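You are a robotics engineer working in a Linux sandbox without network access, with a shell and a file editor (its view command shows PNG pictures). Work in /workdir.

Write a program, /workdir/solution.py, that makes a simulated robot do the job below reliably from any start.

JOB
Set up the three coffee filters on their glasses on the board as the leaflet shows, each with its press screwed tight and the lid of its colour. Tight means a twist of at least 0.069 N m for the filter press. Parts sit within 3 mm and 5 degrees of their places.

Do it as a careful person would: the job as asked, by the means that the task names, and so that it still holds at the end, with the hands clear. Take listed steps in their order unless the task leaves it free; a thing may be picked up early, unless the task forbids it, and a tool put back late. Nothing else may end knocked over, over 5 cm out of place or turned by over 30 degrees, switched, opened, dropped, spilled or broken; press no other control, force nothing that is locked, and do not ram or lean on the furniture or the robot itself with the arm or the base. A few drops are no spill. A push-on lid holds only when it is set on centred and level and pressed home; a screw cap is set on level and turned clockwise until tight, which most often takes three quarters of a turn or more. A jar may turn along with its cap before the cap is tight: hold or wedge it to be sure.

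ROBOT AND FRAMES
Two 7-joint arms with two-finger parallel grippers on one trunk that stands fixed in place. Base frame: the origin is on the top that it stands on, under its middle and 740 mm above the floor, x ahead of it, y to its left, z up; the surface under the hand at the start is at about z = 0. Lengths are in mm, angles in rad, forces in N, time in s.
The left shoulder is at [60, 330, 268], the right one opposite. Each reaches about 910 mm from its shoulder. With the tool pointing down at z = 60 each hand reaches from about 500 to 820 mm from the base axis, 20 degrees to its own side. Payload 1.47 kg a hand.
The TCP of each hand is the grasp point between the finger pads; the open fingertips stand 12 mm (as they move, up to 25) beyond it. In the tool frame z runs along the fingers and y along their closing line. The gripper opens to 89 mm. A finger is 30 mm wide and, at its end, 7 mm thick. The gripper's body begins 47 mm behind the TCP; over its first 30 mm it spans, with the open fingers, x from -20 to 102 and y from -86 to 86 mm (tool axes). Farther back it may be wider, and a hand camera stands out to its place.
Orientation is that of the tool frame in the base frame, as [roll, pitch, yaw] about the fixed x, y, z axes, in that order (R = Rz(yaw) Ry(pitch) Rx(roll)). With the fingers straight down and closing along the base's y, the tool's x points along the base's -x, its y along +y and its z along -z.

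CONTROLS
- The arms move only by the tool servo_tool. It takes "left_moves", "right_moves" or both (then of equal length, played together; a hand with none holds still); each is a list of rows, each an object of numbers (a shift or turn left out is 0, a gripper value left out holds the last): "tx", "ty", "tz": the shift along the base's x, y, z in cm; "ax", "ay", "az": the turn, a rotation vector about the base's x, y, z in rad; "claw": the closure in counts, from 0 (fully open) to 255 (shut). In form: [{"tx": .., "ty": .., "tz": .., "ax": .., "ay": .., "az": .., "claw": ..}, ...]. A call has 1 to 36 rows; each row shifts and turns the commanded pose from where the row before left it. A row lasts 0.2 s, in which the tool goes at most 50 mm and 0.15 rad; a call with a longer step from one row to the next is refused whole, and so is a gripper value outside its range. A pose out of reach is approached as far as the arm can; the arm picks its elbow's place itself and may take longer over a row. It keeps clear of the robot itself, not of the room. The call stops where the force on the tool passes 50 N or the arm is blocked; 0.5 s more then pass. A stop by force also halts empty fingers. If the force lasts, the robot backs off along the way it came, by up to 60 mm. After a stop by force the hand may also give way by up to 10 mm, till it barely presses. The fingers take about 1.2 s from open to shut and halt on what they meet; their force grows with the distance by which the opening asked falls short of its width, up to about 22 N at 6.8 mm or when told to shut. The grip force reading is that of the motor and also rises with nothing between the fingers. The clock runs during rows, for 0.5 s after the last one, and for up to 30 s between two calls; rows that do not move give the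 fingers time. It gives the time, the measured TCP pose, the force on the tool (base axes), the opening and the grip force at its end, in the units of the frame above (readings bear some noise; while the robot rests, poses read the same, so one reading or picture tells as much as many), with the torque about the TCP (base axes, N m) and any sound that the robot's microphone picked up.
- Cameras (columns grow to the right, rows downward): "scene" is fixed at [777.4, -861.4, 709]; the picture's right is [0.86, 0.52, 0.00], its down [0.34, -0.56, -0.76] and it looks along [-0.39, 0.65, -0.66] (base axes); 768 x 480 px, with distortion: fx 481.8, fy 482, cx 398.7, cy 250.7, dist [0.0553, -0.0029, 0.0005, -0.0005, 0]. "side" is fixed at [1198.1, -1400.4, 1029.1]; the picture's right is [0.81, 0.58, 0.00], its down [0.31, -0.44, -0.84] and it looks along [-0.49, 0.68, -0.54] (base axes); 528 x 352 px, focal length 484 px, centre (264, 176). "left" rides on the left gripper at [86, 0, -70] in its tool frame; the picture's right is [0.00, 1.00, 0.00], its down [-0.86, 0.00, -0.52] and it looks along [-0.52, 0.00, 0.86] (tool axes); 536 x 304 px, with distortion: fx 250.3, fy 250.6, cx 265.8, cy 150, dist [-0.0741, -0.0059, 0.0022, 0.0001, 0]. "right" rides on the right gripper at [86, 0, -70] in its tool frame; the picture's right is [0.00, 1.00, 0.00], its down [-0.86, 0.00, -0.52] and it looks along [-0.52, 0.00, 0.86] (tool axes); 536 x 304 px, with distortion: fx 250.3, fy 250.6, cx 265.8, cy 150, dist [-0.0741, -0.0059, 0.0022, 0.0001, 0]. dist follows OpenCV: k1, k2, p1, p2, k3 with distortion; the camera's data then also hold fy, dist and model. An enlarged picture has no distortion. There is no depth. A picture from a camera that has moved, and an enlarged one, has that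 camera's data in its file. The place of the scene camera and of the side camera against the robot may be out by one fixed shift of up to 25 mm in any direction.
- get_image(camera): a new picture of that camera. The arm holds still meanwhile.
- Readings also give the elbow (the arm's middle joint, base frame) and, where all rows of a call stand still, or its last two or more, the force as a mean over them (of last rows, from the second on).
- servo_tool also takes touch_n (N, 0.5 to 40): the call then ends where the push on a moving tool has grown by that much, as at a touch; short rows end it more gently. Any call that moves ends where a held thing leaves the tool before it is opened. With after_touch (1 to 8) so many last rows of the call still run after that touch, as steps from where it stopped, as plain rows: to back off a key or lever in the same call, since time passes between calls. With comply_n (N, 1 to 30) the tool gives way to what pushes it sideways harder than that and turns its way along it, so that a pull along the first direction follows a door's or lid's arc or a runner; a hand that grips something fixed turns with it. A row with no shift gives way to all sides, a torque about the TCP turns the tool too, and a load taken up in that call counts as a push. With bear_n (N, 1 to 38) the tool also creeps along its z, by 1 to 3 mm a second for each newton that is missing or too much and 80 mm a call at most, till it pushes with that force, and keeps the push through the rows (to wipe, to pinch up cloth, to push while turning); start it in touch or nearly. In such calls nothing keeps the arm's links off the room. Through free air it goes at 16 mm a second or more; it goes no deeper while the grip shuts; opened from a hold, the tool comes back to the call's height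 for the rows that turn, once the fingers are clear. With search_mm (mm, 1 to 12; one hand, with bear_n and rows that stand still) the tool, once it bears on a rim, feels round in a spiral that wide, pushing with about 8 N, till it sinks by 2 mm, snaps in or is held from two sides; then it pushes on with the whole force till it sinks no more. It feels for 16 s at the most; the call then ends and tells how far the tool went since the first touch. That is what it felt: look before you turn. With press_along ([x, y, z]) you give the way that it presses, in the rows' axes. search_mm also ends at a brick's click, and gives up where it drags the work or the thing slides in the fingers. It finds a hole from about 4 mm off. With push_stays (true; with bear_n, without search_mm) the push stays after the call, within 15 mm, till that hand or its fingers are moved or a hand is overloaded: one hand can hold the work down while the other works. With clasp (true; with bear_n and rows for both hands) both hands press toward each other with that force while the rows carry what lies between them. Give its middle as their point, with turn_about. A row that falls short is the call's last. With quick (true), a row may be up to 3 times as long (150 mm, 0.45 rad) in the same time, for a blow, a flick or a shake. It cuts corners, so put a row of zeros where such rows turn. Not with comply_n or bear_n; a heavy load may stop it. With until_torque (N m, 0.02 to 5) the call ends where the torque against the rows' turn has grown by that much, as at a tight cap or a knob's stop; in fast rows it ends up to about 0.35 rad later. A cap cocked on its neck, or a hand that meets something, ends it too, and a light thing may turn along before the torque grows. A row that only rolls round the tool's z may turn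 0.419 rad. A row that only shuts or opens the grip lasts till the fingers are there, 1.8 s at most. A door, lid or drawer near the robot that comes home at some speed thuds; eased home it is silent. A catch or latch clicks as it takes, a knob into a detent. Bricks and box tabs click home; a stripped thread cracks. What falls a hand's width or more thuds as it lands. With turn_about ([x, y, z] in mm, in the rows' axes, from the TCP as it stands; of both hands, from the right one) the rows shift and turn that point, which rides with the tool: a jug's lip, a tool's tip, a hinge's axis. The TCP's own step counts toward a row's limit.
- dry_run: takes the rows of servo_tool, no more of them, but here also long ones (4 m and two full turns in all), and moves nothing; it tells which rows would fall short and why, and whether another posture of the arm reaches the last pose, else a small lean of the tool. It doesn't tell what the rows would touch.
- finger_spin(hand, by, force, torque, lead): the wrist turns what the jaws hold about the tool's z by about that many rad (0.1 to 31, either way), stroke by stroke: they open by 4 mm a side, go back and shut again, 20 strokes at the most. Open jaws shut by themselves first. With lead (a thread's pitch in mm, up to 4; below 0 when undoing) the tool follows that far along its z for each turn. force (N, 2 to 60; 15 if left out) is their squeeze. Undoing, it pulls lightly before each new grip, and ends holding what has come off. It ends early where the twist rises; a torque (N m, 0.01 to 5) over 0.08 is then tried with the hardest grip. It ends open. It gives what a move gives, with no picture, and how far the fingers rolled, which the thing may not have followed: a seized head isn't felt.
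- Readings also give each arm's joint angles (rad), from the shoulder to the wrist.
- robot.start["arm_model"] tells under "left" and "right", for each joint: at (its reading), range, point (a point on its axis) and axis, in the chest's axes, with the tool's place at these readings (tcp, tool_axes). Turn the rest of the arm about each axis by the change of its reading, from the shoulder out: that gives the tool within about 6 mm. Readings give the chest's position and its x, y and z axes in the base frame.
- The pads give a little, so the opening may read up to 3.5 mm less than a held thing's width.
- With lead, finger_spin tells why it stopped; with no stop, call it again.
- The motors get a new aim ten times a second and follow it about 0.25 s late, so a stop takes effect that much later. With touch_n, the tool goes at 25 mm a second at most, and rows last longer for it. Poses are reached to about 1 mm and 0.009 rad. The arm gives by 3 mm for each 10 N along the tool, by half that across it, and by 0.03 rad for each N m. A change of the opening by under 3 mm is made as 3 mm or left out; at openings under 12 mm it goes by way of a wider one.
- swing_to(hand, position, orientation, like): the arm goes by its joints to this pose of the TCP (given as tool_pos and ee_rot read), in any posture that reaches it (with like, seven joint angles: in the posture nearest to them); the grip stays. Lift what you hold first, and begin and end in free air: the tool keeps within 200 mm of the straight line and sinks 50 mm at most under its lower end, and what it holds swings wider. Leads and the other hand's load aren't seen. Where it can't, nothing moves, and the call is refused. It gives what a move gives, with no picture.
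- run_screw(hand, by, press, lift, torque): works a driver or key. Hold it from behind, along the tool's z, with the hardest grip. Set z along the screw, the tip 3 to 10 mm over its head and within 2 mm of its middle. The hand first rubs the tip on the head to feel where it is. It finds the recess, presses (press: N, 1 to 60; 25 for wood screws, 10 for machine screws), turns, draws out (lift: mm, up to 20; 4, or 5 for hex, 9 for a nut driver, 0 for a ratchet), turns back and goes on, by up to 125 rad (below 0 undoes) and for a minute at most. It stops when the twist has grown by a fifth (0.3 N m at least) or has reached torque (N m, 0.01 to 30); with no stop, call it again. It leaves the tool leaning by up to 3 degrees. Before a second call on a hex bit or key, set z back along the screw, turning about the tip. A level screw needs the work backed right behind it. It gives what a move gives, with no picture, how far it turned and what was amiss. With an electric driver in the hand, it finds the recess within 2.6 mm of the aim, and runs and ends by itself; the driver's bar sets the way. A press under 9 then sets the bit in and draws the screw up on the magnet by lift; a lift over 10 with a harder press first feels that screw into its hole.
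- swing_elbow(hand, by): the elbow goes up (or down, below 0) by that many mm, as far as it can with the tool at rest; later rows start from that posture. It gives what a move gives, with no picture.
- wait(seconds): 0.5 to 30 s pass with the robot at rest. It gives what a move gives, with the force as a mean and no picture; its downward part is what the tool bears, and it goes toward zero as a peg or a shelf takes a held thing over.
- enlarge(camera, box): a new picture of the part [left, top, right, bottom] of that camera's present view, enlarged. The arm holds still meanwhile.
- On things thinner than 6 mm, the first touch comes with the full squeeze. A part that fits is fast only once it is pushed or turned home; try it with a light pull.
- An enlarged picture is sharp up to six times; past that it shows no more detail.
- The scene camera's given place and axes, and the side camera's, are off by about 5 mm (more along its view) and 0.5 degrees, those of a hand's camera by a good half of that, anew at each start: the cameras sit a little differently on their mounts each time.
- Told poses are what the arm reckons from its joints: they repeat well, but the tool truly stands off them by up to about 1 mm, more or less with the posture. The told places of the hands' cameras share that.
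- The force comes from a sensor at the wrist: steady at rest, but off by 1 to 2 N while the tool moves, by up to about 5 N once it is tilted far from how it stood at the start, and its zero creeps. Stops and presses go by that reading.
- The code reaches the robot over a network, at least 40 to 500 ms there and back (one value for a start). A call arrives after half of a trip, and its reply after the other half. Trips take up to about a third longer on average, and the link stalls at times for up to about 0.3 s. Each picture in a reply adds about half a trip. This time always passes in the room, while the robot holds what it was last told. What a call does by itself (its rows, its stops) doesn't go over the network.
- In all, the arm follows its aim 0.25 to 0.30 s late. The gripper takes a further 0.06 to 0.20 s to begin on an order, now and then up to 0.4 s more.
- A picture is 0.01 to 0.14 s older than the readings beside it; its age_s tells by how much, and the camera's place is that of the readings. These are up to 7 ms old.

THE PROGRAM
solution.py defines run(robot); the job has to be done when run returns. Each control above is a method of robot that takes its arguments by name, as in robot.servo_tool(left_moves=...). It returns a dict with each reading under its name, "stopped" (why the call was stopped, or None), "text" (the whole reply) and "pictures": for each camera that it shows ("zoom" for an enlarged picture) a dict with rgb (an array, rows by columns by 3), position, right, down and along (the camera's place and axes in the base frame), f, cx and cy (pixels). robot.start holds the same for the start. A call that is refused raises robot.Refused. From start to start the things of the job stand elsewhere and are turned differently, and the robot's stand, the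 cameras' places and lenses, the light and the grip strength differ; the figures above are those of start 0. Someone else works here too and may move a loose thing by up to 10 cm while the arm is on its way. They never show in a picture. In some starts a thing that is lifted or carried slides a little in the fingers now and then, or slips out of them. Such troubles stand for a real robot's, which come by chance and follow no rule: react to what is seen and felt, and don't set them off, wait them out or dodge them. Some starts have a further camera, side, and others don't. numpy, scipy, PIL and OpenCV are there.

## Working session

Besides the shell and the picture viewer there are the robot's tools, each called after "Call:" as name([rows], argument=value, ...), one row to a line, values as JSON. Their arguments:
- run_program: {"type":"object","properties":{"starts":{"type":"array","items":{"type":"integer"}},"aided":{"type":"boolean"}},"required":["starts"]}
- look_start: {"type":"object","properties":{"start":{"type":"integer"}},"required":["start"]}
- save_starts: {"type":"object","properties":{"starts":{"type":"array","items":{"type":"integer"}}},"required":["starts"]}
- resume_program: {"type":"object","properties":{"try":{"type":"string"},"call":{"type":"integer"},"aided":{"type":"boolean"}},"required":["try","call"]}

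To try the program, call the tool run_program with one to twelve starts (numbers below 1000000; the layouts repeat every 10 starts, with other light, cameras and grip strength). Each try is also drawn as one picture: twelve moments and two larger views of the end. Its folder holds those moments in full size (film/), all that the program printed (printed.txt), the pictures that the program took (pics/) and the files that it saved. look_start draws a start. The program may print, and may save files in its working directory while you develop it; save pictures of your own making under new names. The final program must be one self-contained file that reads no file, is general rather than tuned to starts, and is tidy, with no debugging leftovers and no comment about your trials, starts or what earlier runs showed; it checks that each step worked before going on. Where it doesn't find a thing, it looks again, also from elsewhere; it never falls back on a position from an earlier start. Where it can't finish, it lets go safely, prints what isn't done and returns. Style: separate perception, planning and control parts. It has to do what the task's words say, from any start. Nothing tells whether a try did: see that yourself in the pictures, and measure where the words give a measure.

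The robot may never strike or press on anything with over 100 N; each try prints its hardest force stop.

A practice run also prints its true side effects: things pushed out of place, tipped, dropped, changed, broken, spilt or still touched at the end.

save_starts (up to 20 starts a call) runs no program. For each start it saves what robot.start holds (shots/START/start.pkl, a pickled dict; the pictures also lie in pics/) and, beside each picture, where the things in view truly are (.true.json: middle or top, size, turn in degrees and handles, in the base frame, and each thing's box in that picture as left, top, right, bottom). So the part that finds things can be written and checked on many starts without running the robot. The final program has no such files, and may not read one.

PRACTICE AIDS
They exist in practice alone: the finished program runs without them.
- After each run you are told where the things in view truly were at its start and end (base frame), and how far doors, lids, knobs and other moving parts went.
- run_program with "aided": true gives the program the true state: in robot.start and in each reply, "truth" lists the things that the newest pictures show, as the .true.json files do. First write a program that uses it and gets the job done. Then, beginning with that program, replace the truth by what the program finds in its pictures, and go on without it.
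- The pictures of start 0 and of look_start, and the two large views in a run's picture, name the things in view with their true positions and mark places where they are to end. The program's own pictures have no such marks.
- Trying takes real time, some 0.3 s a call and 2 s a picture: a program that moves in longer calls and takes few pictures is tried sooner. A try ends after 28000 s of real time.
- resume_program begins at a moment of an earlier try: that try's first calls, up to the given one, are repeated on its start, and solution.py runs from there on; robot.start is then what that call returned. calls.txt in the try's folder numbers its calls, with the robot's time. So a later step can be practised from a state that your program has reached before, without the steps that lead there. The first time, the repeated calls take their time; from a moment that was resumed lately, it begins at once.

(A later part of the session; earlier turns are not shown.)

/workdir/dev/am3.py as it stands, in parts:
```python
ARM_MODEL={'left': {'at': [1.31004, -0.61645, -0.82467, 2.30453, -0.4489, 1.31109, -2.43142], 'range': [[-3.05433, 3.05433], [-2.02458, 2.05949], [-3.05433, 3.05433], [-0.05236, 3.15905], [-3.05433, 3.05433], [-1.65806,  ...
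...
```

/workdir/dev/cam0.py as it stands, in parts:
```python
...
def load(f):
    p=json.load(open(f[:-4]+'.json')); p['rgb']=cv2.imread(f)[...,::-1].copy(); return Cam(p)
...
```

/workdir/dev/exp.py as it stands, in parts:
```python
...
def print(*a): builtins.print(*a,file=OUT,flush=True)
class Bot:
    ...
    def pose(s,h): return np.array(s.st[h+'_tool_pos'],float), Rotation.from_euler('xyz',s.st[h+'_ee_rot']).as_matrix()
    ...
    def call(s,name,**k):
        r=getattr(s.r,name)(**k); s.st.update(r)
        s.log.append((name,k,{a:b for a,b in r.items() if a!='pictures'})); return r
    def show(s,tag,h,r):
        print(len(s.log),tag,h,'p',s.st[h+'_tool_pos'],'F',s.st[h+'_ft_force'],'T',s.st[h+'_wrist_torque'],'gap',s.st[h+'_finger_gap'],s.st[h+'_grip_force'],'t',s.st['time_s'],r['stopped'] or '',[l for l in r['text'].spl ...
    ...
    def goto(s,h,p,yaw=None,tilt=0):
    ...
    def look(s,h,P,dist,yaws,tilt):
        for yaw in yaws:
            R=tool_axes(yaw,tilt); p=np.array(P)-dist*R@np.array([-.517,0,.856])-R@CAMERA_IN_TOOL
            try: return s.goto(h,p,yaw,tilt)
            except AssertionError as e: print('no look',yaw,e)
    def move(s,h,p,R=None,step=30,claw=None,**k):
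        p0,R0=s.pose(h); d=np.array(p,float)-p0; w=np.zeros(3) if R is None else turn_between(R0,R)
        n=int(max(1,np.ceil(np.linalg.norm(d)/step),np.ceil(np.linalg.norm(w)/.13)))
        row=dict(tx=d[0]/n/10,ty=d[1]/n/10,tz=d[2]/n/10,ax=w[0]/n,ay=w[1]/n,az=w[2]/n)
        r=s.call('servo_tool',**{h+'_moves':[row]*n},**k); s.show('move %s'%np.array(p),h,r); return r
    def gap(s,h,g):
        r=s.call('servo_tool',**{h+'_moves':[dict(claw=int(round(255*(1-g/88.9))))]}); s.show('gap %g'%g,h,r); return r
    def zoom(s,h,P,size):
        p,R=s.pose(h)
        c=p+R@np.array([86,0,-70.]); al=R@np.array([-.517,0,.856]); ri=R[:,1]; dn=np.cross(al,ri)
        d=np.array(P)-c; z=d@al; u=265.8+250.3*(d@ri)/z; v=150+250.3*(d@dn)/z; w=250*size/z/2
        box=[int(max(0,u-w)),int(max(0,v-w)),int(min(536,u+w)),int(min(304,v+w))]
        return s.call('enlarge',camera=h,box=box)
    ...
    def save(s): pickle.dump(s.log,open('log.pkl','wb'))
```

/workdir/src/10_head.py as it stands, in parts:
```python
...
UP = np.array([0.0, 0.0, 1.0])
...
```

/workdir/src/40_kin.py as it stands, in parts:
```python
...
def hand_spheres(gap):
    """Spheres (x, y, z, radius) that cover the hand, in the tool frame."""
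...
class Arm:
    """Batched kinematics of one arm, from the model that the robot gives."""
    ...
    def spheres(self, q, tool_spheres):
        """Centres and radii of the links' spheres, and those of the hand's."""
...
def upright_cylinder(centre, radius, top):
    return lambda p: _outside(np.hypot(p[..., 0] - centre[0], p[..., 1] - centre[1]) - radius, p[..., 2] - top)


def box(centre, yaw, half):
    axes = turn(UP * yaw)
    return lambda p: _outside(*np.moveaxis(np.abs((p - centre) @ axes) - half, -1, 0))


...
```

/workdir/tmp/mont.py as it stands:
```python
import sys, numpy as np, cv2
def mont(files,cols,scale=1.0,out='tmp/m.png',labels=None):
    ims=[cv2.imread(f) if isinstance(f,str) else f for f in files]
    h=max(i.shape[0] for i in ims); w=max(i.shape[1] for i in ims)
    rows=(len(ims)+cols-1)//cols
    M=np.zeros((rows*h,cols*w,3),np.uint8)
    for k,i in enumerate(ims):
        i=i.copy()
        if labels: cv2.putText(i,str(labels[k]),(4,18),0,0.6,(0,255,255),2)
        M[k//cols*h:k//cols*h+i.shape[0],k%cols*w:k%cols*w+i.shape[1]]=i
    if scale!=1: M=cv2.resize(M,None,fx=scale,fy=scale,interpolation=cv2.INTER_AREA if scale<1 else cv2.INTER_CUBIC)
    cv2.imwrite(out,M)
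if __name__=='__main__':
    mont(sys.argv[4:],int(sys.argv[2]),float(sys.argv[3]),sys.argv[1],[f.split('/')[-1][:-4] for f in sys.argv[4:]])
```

View /workdir/tmp/a.png

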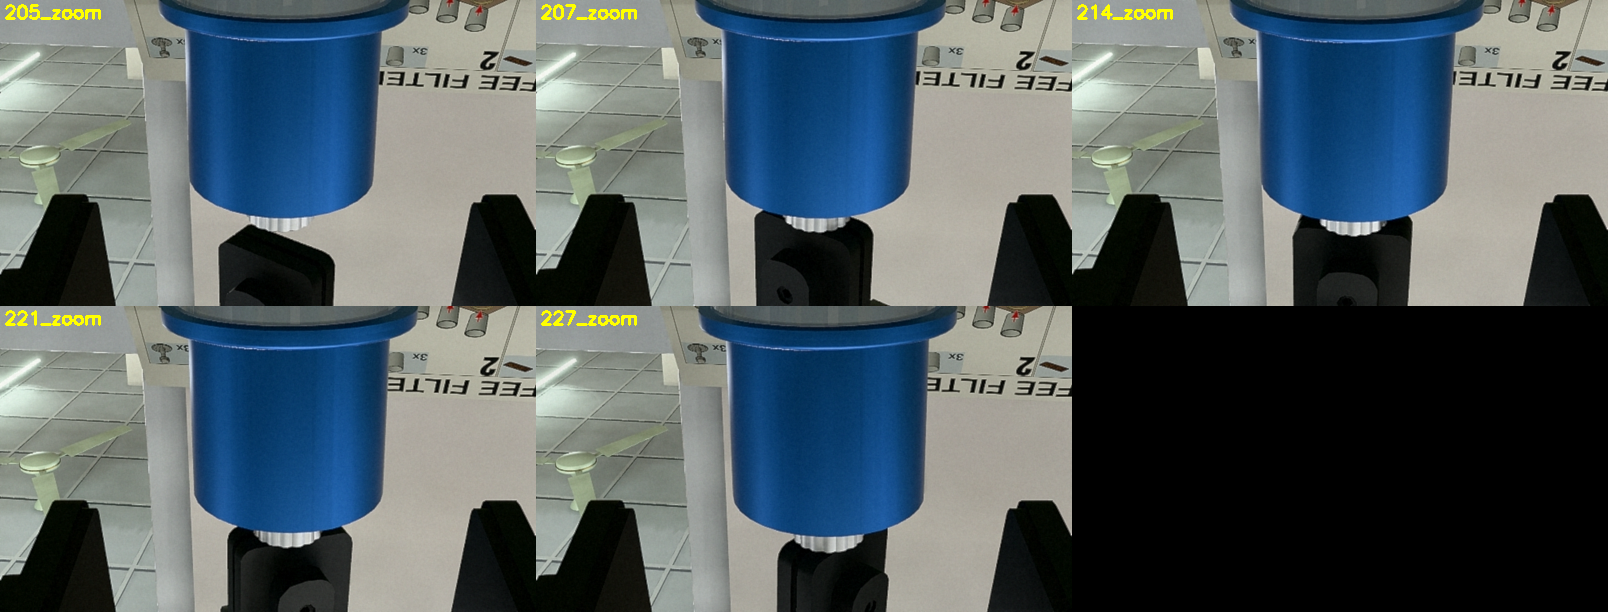

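```bash
cd /workdir && tail -2 runs/015_start3/calls.txt; cat > dev/e9.py <<'E'
def run(robot):
    b=Bot(robot); A=np.array; h='left'; o='right'
    ring=A([453.4,26.8,0.]); P=A([703,47,0.])
    b.T=[t for t in b.T if t['name'] in('leaflet','serving board')]; b.extra.append(upright_cylinder(ring,30,160))
    def state(P):
        b.call('get_image',camera=h); T=[t for t in b.st['truth'] if np.linalg.norm((A(t['centre'])-P)[:2])<12]; print('      ',[(t['name'],t['centre'],t['yaw'],t['tilt'],t['foot_top_z']) for t in T])
    try:
        b.move(o,ring+UP*300); b.goto(o,[400,-150,400])
        p,R=b.pose(h); b.move(h,p-60*R[:,2]+UP*60,R)
        b.look(h,P+UP*20,200,[-.4,0],np.radians(-40)); b.zoom(h,P+UP*20,70)
        R=b.goto(h,P+UP*130,-.4); b.gap(h,40); state(P); b.zoom(h,P+UP*20,70)
        b.move(h,P+UP*55,R,step=12); b.zoom(h,P+UP*20,70); b.gap(h,0); b.zoom(h,P+UP*20,70)
        b.move(h,P+UP*150,R)
        C=A([560,100,330.]); b.goto(h,C+UP*35,1.6)
        for tilt in (-1.03,-1.6):
            b.look(o,C,190,[np.pi+.9,np.pi+1.1,np.pi+.7,np.pi+1.3],tilt); b.zoom(o,C,70)
        state(C)
        b.look(o,ring+UP*160,250,[np.pi+.9,np.pi+.6,np.pi+1.2],-.9)
        R=b.goto(h,ring+UP*240,1.0); b.zoom(o,ring+UP*160,100)
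        b.move(h,ring+UP*212,R); b.move(h,ring+UP*180,R,step=2,touch_n=3); b.zoom(o,ring+UP*160,100); state(ring)
        b.gap(h,40); b.zoom(o,ring+UP*160,100); state(ring); b.move(h,ring+UP*240,R); b.zoom(h,ring+UP*160,100); b.gap(h,0)
        b.move(h,ring+UP*190,R,step=2,touch_n=3)
        r=b.call('servo_tool',left_moves=[dict()]*6,bear_n=20); b.show('bear',h,r); state(ring); b.zoom(o,ring+UP*160,100)
        r=b.call('servo_tool',left_moves=[dict(tz=1)]*6); state(ring); b.zoom(o,ring+UP*160,100)
    finally:
        b.save()
E
cat src/10_head.py src/40_kin.py dev/am3.py dev/exp.py dev/e9.py > solution.py
```

```text
194 256.3 s servo_tool
195 256.5 s get_image
```

Call:
resume_program(try="015_start3", call=195, aided=true)

```text
start 3: the program crashed; ended at 263 s after 4 calls; force stops 0; side effects: none; picture: runs/016_start3/film.png
truly, at the start (base frame, mm): serving board middle [454.0, 25.0, 14.0], turned 174.0 degrees; small glass middle [606.0, -102.0, 38.0], turned 174.0 degrees; red filter cup middle [219.0, -132.0, 27.0], turned -170.0 degrees; red filter lid middle [763.0, 179.0, 21.0], turned 153.0 degrees; small glass middle [712.0, -56.0, 38.0], turned -165.0 degrees; gold filter cup middle [97.0, -76.0, 27.0], turned -175.0 degrees; gold filter lid middle [703.0, 47.0, 21.0], turned 157.0 degrees; small glass middle [857.0, -19.0, 38.0], turned -166.0 degrees; blue filter cup middle [346.0, -146.0, 27.0], turned -180.0 degrees; blue filter lid middle [833.0, 76.0, 21.0], turned -170.0 degrees; filter press middle [237.0, -26.0, 23.0], turned 168.0 degrees; filter press middle [245.0, 68.0, 23.0], turned -163.0 degrees; filter press middle [25.0, 133.0, 23.0], turned 173.0 degrees; leaflet middle [500.0, -335.0, 133.0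], turned -180.0 degrees
truly, at the end (base frame, mm): serving board middle [454.0, 25.0, 14.0], turned 174.0 degrees; small glass middle [454.0, 27.0, 58.0], turned -173.0 degrees; red filter cup middle [219.0, -132.0, 27.0], turned -170.0 degrees; red filter lid middle [763.0, 179.0, 21.0], turned 153.0 degrees; small glass middle [712.0, -56.0, 38.0], turned -165.0 degrees; gold filter cup middle [97.0, -76.0, 27.0], turned -175.0 degrees; gold filter lid middle [703.0, 47.0, 21.0], turned 157.0 degrees; small glass middle [857.0, -19.0, 38.0], turned -166.0 degrees; blue filter cup middle [453.0, 27.0, 116.0], turned 179.0 degrees; blue filter lid middle [833.0, 76.0, 21.0], turned -170.0 degrees; filter press middle [453.0, 27.0, 134.0], turned 140.0 degrees; filter press middle [245.0, 68.0, 23.0], turned -163.0 degrees; filter press middle [25.0, 133.0, 23.0], turned 173.0 degrees; leaflet middle [500.0, -335.0, 133.0], turned -180.0 degrees
Traceback (most recent call last):
  File "solution.py", line 356, in run
    b.look(h,P+UP*20,200,[-.4,0],np.radians(-40)); b.zoom(h,P+UP*20,70)
                                                   ~~~~~~^^^^^^^^^^^^^^
  File "solution.py", line 343, in zoom
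    return s.call('enlarge',camera=h,box=box)
           ~~~~~~^^^^^^^^^^^^^^^^^^^^^^^^^^^^
  File "solution.py", line 299, in call
    r=getattr(s.r,name)(**k); s.st.update(r)
Refused: 710 is not a number from 0 to 536
```

```bash
cd /workdir && cat runs/016_start3/out.txt | cut -c1-200; python3 - <<'E'
s=open('dev/exp.py').read()
s=s.replace("        return s.call('enlarge'","        if box[2]-box[0]<8 or box[3]-box[1]<8 or box[0]>530 or box[1]>300: return s.call('get_image',camera=h)\n        return s.call('enlarge'")
open('dev/exp.py','w').write(s)
s=open('dev/e9.py').read()
s=s.replace("b.look(h,P+UP*20,200,[-.4,0],np.radians(-40))","b.look(h,P+UP*20,200,[np.pi-.4,np.pi-.8,np.pi-1.2,1.5],np.radians(-40))")
open('dev/e9.py','w').write(s)
E
cat src/10_head.py src/40_kin.py dev/am3.py dev/exp.py dev/e9.py > solution.py
```

```text
1 move [453.4  26.8 300. ] right p [453.3, 26.7, 299.2] F [-0.3, 0.0, 0.0] T [0.0, -0.05, -0.01] gap 0.0 22.9 t 258.0  []
2 goto [ 400. -150.  400.] n=1 right p [399.8, -150.2, 399.8] F [-0.8, -0.1, 0.0] T [0.02, -0.11, -0.01] gap 0.0 21.9 t 260.8  []
3 move [468.3  159.95 207.73] left p [468.0, 160.2, 207.7] F [5.9, -2.1, 1.6] T [0.29, 0.13, -0.92] gap 64.0 0.0 t 262.3  []
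no look -0.4 (array([-99., -99., -99., -99., -99.]), array([False, False, False, False, False]))
no look 0 (array([-99., -99., -99., -99., -99.]), array([False, False, False, False, False]))
```

Call:
resume_program(try="015_start3", call=195, aided=true)

```text
start 3: the program ran to its end; ended at 314 s after 42 calls; force stops 0; side effects: none; picture: runs/017_start3/film.png
truly, at the start (base frame, mm): serving board middle [454.0, 25.0, 14.0], turned 174.0 degrees; small glass middle [606.0, -102.0, 38.0], turned 174.0 degrees; red filter cup middle [219.0, -132.0, 27.0], turned -170.0 degrees; red filter lid middle [763.0, 179.0, 21.0], turned 153.0 degrees; small glass middle [712.0, -56.0, 38.0], turned -165.0 degrees; gold filter cup middle [97.0, -76.0, 27.0], turned -175.0 degrees; gold filter lid middle [703.0, 47.0, 21.0], turned 157.0 degrees; small glass middle [857.0, -19.0, 38.0], turned -166.0 degrees; blue filter cup middle [346.0, -146.0, 27.0], turned -180.0 degrees; blue filter lid middle [833.0, 76.0, 21.0], turned -170.0 degrees; filter press middle [237.0, -26.0, 23.0], turned 168.0 degrees; filter press middle [245.0, 68.0, 23.0], turned -163.0 degrees; filter press middle [25.0, 133.0, 23.0], turned 173.0 degrees; leaflet middle [500.0, -335.0, 133.0], turned -180.0 degrees
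truly, at the end (base frame, mm): serving board middle [454.0, 25.0, 14.0], turned 174.0 degrees; small glass middle [454.0, 27.0, 58.0], turned -173.0 degrees; red filter cup middle [219.0, -132.0, 27.0], turned -170.0 degrees; red filter lid middle [763.0, 179.0, 21.0], turned 153.0 degrees; small glass middle [712.0, -56.0, 38.0], turned -165.0 degrees; gold filter cup middle [97.0, -76.0, 27.0], turned -175.0 degrees; gold filter lid middle [455.0, 26.0, 158.0], turned -122.0 degrees; small glass middle [857.0, -19.0, 38.0], turned -166.0 degrees; blue filter cup middle [454.0, 26.0, 116.0], turned 180.0 degrees; blue filter lid middle [833.0, 76.0, 21.0], turned -170.0 degrees; filter press middle [245.0, 68.0, 23.0], turned -163.0 degrees; filter press middle [25.0, 133.0, 23.0], turned 173.0 degrees; leaflet middle [500.0, -335.0, 133.0], turned -180.0 degrees
```

```bash
cd /workdir; cat runs/017_start3/out.txt | sed "s/small glass/G/;s/blue filter cup/C/;s/filter press/P/" | cut -c1-260; python3 tmp/mont.py tmp/a.png 3 1 $(ls runs/017_start3/pics/*zoom.png | tail -13)
```

```text
1 move [453.4  26.8 300. ] right p [453.2, 26.8, 299.3] F [-0.3, 0.0, 0.0] T [0.0, -0.04, -0.01] gap 0.0 22.8 t 258.0  []
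2 goto [ 400. -150.  400.] n=1 right p [399.6, -149.8, 400.3] F [-0.6, -0.1, 0.1] T [0.02, -0.09, -0.01] gap 0.0 23.4 t 260.8  []
3 move [468.1  159.86 207.67] left p [468.2, 160.5, 207.0] F [5.9, -1.9, 1.9] T [0.33, 0.12, -0.91] gap 64.0 0.0 t 262.3  []
5 goto [630.81  77.52  86.34] n=2 left p [630.7, 76.9, 85.8] F [1.5, -0.1, -1.4] T [-0.03, 0.1, -0.04] gap 64.0 0.1 t 267.2  []
7 goto [703.  47. 130.] n=1 left p [702.7, 47.4, 129.9] F [-0.2, -0.2, 0.0] T [0.02, -0.01, 0.0] gap 64.0 0.1 t 270.6  []
8 gap 40 left p [702.7, 47.4, 129.6] F [-0.1, 0.0, 0.2] T [-0.01, 0.0, 0.0] gap 40.0 0.1 t 271.9  []
       [('gold filter lid', [703.0, 47.0, 21.0], 157.0, 0, [0.0, 41.0])]
11 move [703.  47.  55.] left p [703.0, 46.5, 55.4] F [0.1, -0.3, 0.6] T [0.05, 0.03, -0.01] gap 40.0 0.1 t 274.4  []
13 gap 0 left p [703.3, 46.7, 56.1] F [0.7, 0.1, 2.7] T [-0.07, 0.03, 0.0] gap 15.9 27.7 t 276.2  []
15 move [703.  47. 150.] left p [702.7, 46.3, 148.3] F [0.1, 0.3, 0.1] T [-0.04, 0.04, -0.01] gap 15.9 28.0 t 278.7  []
16 goto [560. 100. 365.] n=1 left p [559.8, 99.5, 365.3] F [0.1, -0.1, -0.1] T [0.01, 0.04, 0.0] gap 15.9 28.0 t 282.6  []
18 goto [506.72  32.86 367.21] n=2 right p [506.7, 32.9, 366.9] F [-0.2, -0.5, 0.3] T [0.02, -0.01, 0.0] gap 0.0 22.3 t 286.6  []
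20 goto [502.66  27.74 315.07] n=1 right p [502.6, 27.3, 315.4] F [-0.1, -0.7, 0.4] T [-0.04, 0.03, 0.03] gap 0.0 22.5 t 289.6  []
       [('gold filter lid', [561.0, 100.0, 330.0], -88.0, 0, [310.0, 351.0])]
23 goto [366.57 -82.62 215.63] n=1 right p [369.1, -88.5, 190.8] F [-0.5, -0.4, 0.2] T [0.03, -0.05, -0.04] gap 0.0 22.6 t 292.6 stopped (right hand): the arm was blocked (forearm on something outside); the commanded pose is now the measured one ['the right fo
24 goto [453.4  26.8 240. ] n=1 left p [453.0, 26.8, 239.8] F [0.2, -0.3, -0.1] T [0.06, 0.06, 0.0] gap 15.9 27.7 t 294.2  ['stops so far: 1']
26 move [453.4  26.8 212. ] left p [453.6, 26.7, 211.7] F [-0.1, -0.2, -0.3] T [0.04, 0.01, 0.0] gap 15.9 27.8 t 295.5  ['stops so far: 1']
27 move [453.4  26.8 180. ] left p [454.4, 26.4, 192.4] F [0.1, 0.0, 0.8] T [-0.02, 0.04, 0.0] gap 15.9 27.5 t 298.6 stopped in row 13 (left hand): the force on the tool changed by as much as was asked; the commanded pose now lies on the row's line, as far alo
       [('serving board', [454.0, 25.0, 14.0], 174.0, 0, [0.0, 28.0]), ('G', [454.0, 27.0, 58.0], -173.0, 0, [20.0, 95.0]), ('gold filter lid', [455.0, 27.0, 158.0], -122.0, 0, [137.0, 178.0]), ('C', [454.0, 27.0, 116.0], 179.0, 0, [89.0, 143.0]), ('P', [454.0
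30 gap 40 left p [454.5, 26.3, 192.3] F [0.4, 0.2, 0.1] T [-0.02, 0.07, 0.0] gap 40.3 0.2 t 300.6  ['stops so far: 1']
       [('serving board', [454.0, 25.0, 14.0], 174.0, 0, [0.0, 28.0]), ('G', [454.0, 27.0, 58.0], -173.0, 0, [20.0, 95.0]), ('gold filter lid', [455.0, 27.0, 158.0], -122.0, 0, [137.0, 178.0]), ('C', [454.0, 27.0, 116.0], 179.0, 0, [89.0, 143.0]), ('P', [454.0
33 move [453.4  26.8 240. ] left p [452.1, 27.5, 240.0] F [0.1, 0.1, -0.2] T [-0.01, 0.04, -0.01] gap 40.3 0.0 t 302.2  ['stops so far: 1']
35 gap 0 left p [452.4, 27.4, 239.9] F [-0.1, -0.1, 0.2] T [0.01, 0.0, -0.01] gap 0.0 19.1 t 304.1  ['stops so far: 1']
36 move [453.4  26.8 190. ] left p [453.1, 27.2, 204.5] F [0.5, -0.1, 0.2] T [0.02, 0.09, 0.01] gap 0.0 19.4 t 308.8 stopped in row 20 (left hand): the force on the tool changed by as much as was asked; the commanded pose now lies on the row's line, as far alo
37 bear left p [455.8, 24.5, 204.8] F [-1.6, 2.0, 19.8] T [0.08, 0.16, 0.0] gap 0.0 18.9 t 310.7  ['stops so far: 1']
       [('serving board', [454.0, 25.0, 14.0], 174.0, 0, [0.0, 28.0]), ('G', [454.0, 26.0, 58.0], -173.0, 1, [20.0, 96.0]), ('gold filter lid', [457.0, 25.0, 158.0], -122.0, 1, [137.0, 179.0]), ('C', [456.0, 25.0, 116.0], 179.0, 1, [89.0, 144.0]), ('P', [456.0
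       [('serving board', [454.0, 25.0, 14.0], 174.0, 0, [0.0, 28.0]), ('G', [454.0, 27.0, 58.0], -173.0, 0, [20.0, 95.0]), ('gold filter lid', [455.0, 26.0, 158.0], -122.0, 0, [137.0, 178.0]), ('C', [454.0, 26.0, 116.0], 180.0, 0, [89.0, 143.0]), ('P', [454.0
```

View /workdir/tmp/a.png

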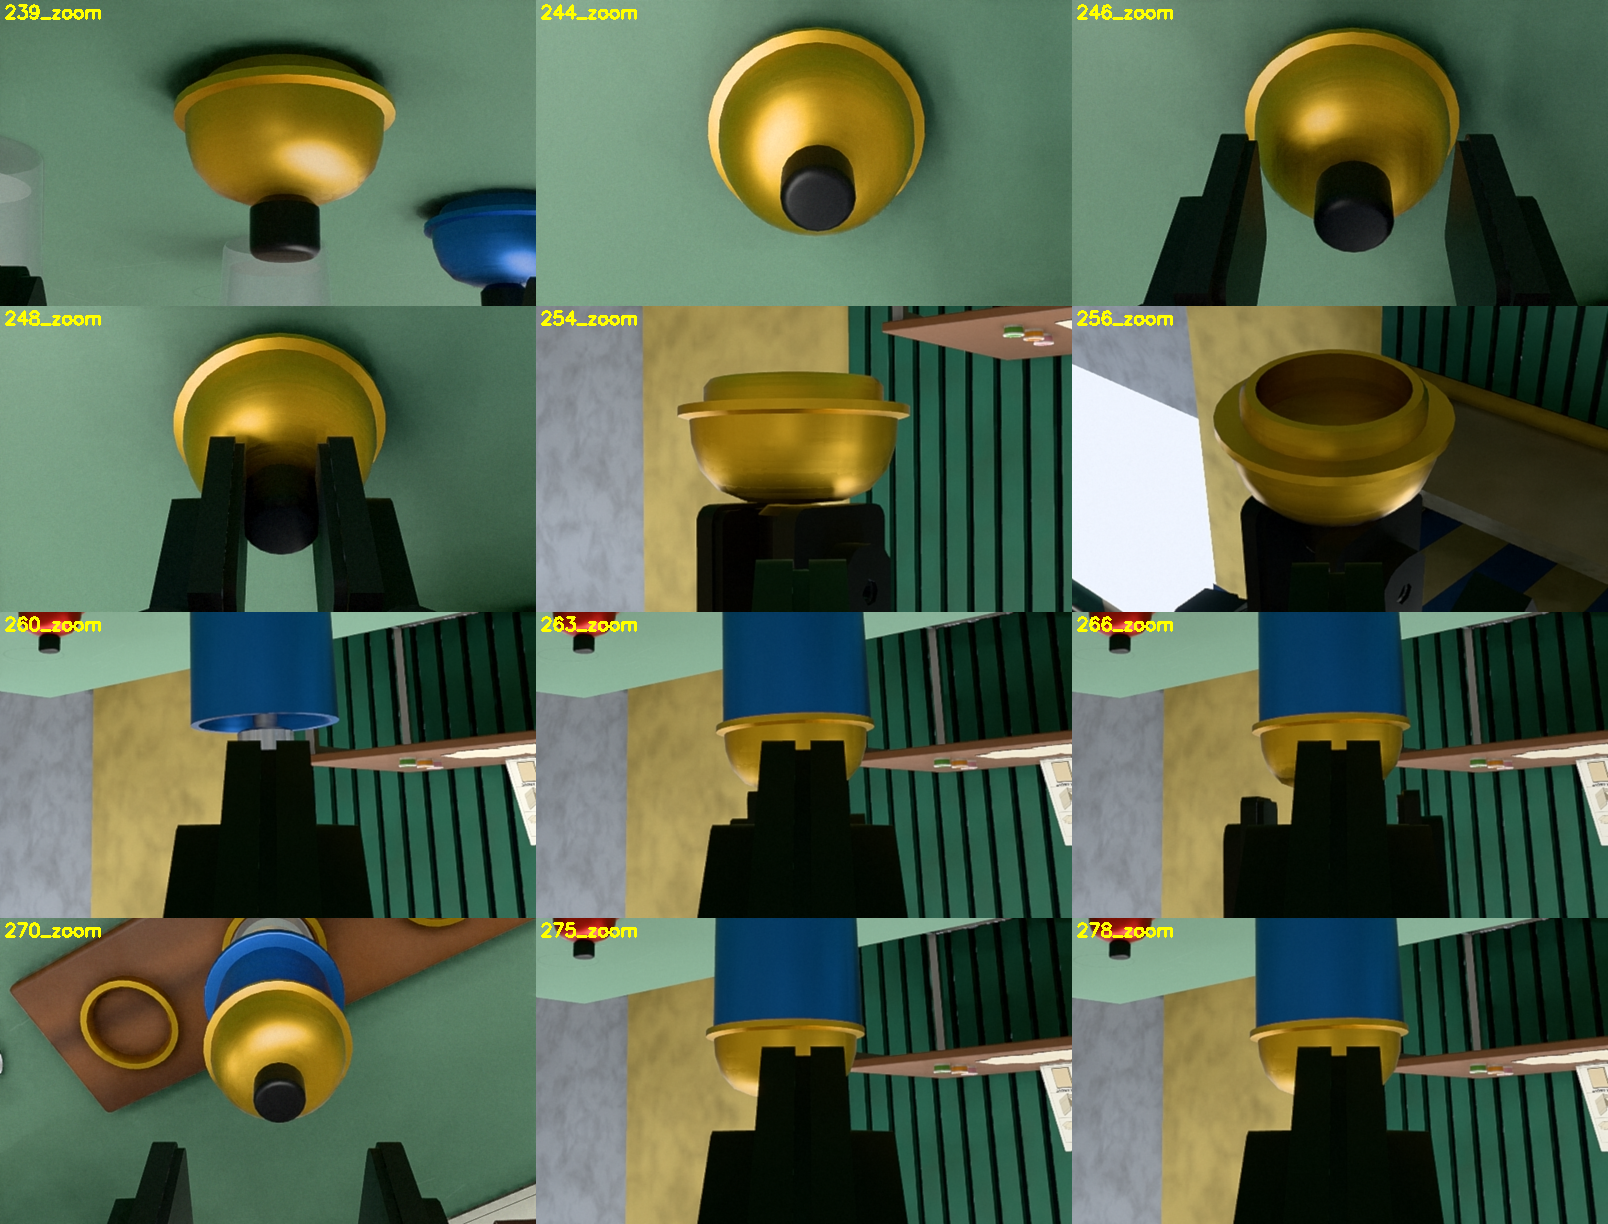

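```bash
cd /workdir && grep "^23 " runs/017_start3/out.txt; python3 - <<'E'
import pickle,numpy as np
exec(open('src/10_head.py').read()); exec(open('src/40_kin.py').read()); exec(open('dev/am3.py').read())
np.set_printoptions(precision=2,suppress=True,linewidth=200)
L=pickle.load(open('runs/017_start3/log.pkl','rb'))
n,k,r=L[22]; print(n,k); print(r['text'])
a=Arm(ARM_MODEL['right'],np.array([0,0,268.]))
for q in (np.array(r['right_joint angles']),np.array(k['like'])):
    (C,rr),_=a.spheres(q[None],hand_spheres(0)); print(np.c_[C[0],rr])
E
ls runs/017_start3/film
```

```text
23 goto [366.57 -82.62 215.63] n=1 right p [369.1, -88.5, 190.8] F [-0.5, -0.4, 0.2] T [0.03, -0.05, -0.04] gap 0.0 22.6 t 292.6 stopped (right hand): the arm was blocked (forearm on something outside); the commanded pose is now the measured one ['the right forearm leant on something, up to 41 N', 'stops so far: 1', 'stopped (right hand): the arm was blocked (forearm on something outside); the commanded pose is now the measured one']
swing_to {'hand': 'right', 'position': [366.57121587450797, -82.61800583564325, 215.632946589587], 'orientation': [3.1415926535897927, 0.8999999999999999, -2.241592653589793], 'like': [1.3016690786209935, -0.663983025757619, -0.48231305701712407, 2.989151926462857, 0.8585586698538061, -0.24790629134798667, 2.0750410311335505]}
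time_s: 292.6
left_tool_pos: [559.9, 99.5, 365.1]
left_ee_rot: [3.141, 0.0, 1.597]
left_ft_force: [0.2, 0.0, -0.1]
left_wrist_torque: [0.0, 0.04, 0.0]
left_finger_gap: 15.9
left_grip_force: 28.1
left_joint angles: [0.464, 0.281, -0.042, 1.293, 0.012, 1.567, 2.021]
left_elbow: [178.1, 273.0, 535.0]
right_tool_pos: [369.1, -88.5, 190.8]
right_ee_rot: [3.084, 0.801, -2.246]
right_ft_force: [-0.5, -0.4, 0.2]
right_wrist_torque: [0.03, -0.05, -0.04]
right_finger_gap: 0.0
right_grip_force: 22.6
right_joint angles: [1.194, -0.567, -0.415, 2.896, 1.176, -0.058, 1.768]
right_elbow: [37.2, -446.1, 541.0]
the right forearm leant on something, up to 41 N
chest position: [-0.2, 0.1, 268.0]
chest axes: [[1.0, 0.0, 0.0], [0.0, 1.0, 0.0], [0.0, 0.0, 1.0]]
stops so far: 1
stopped (right hand): the arm was blocked (forearm on something outside); the commanded pose is now the measured one
[[  42.64 -373.91  342.14   85.  ]
 [  22.4  -425.13  428.65   65.  ]
 [  36.68 -446.49  541.     85.  ]
 [  78.25 -384.79  494.37   90.  ]
 [ 119.83 -323.09  447.74   70.  ]
 [ 161.4  -261.39  401.12   70.  ]
 [ 202.98 -199.68  354.49   75.  ]
 [ 274.35 -228.49  353.99   58.  ]
 [ 294.51 -198.66  319.3    50.  ]]
[[  45.61 -382.23  337.22   85.  ]
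 [  28.83 -443.16  417.99   65.  ]
 [  45.2  -475.29  527.45   85.  ]
 [  78.92 -409.08  480.66   90.  ]
 [ 112.63 -342.87  433.87   70.  ]
 [ 146.35 -276.66  387.08   70.  ]
 [ 180.06 -210.45  340.29   75.  ]
 [ 252.22 -226.63  361.63   58.  ]
 [ 276.56 -195.95  330.55   50.  ]]
00_256s.png
01_256s.png
02_271s.png
03_271s.png
04_271s.png
05_287s.png
06_287s.png
07_302s.png
08_302s.png
09_302s.png
10_314s.png
11_314s.png
```

View /workdir/runs/017_start3/film.png

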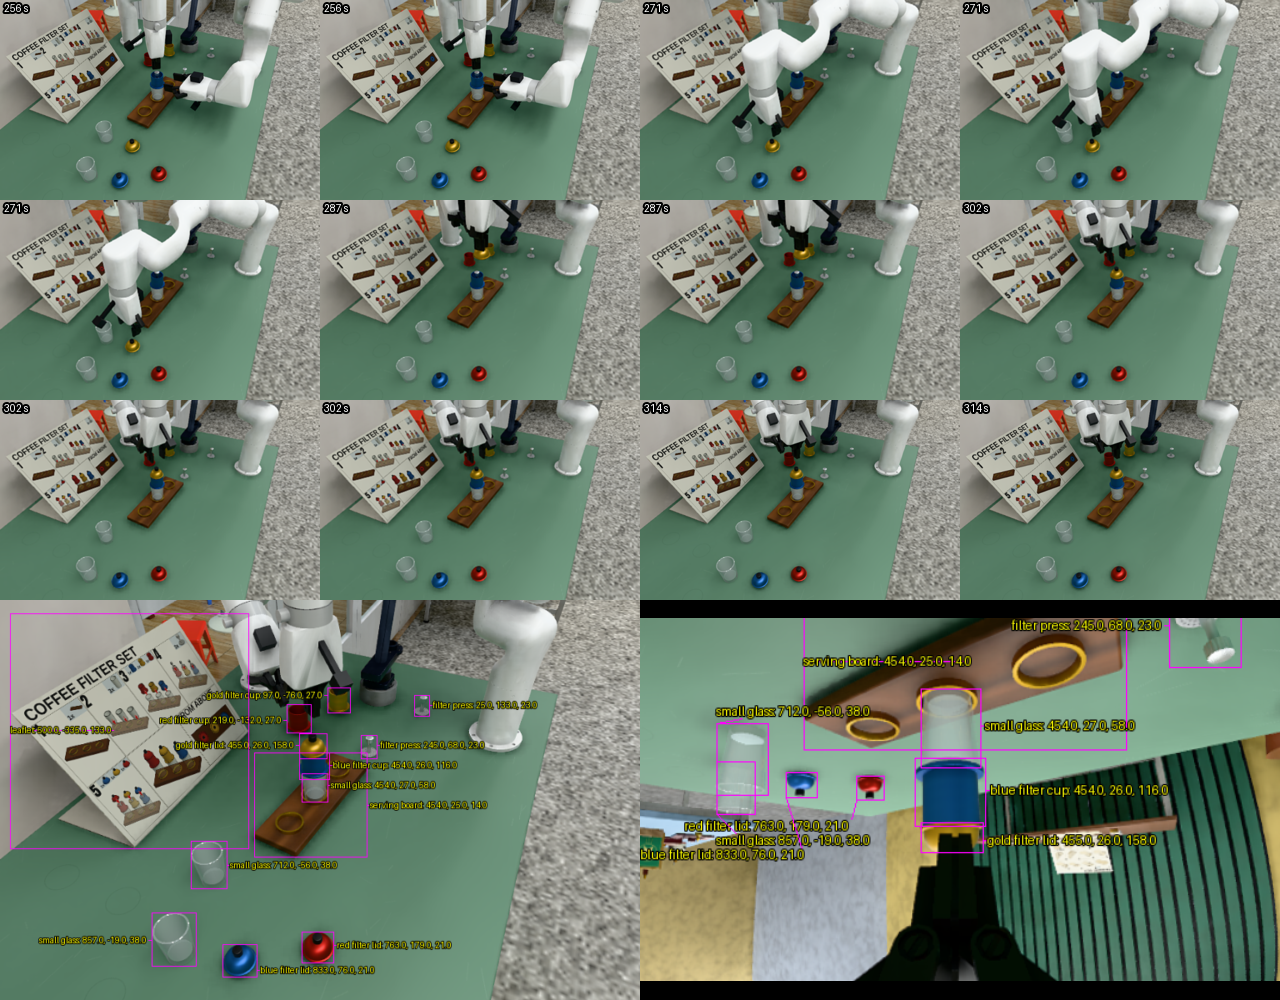

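```bash
cd /workdir && ls shots/*/pics/000_side.png | tr '\n' ' '; python3 - <<'E'
import sys; sys.path.insert(0,'tmp')
from mont import mont
import os
mont([f'shots/{n}/pics/000_scene.png' for n in range(10)],3,0.85,'tmp/a.png',list(range(10)))
S=[n for n in range(20) if os.path.exists(f'shots/{n}/pics/000_side.png')]
mont([f'shots/{n}/pics/000_side.png' for n in S[:12]],4,0.95,'tmp/b.png',S)
E
```

```text
shots/0/pics/000_side.png shots/1/pics/000_side.png shots/10/pics/000_side.png shots/11/pics/000_side.png shots/12/pics/000_side.png shots/13/pics/000_side.png shots/14/pics/000_side.png shots/15/pics/000_side.png shots/16/pics/000_side.png shots/17/pics/000_side.png shots/18/pics/000_side.png shots/19/pics/000_side.png shots/2/pics/000_side.png shots/3/pics/000_side.png shots/4/pics/000_side.png shots/5/pics/000_side.png shots/6/pics/000_side.png shots/7/pics/000_side.png shots/8/pics/000_side.png shots/9/pics/000_side.png 
```

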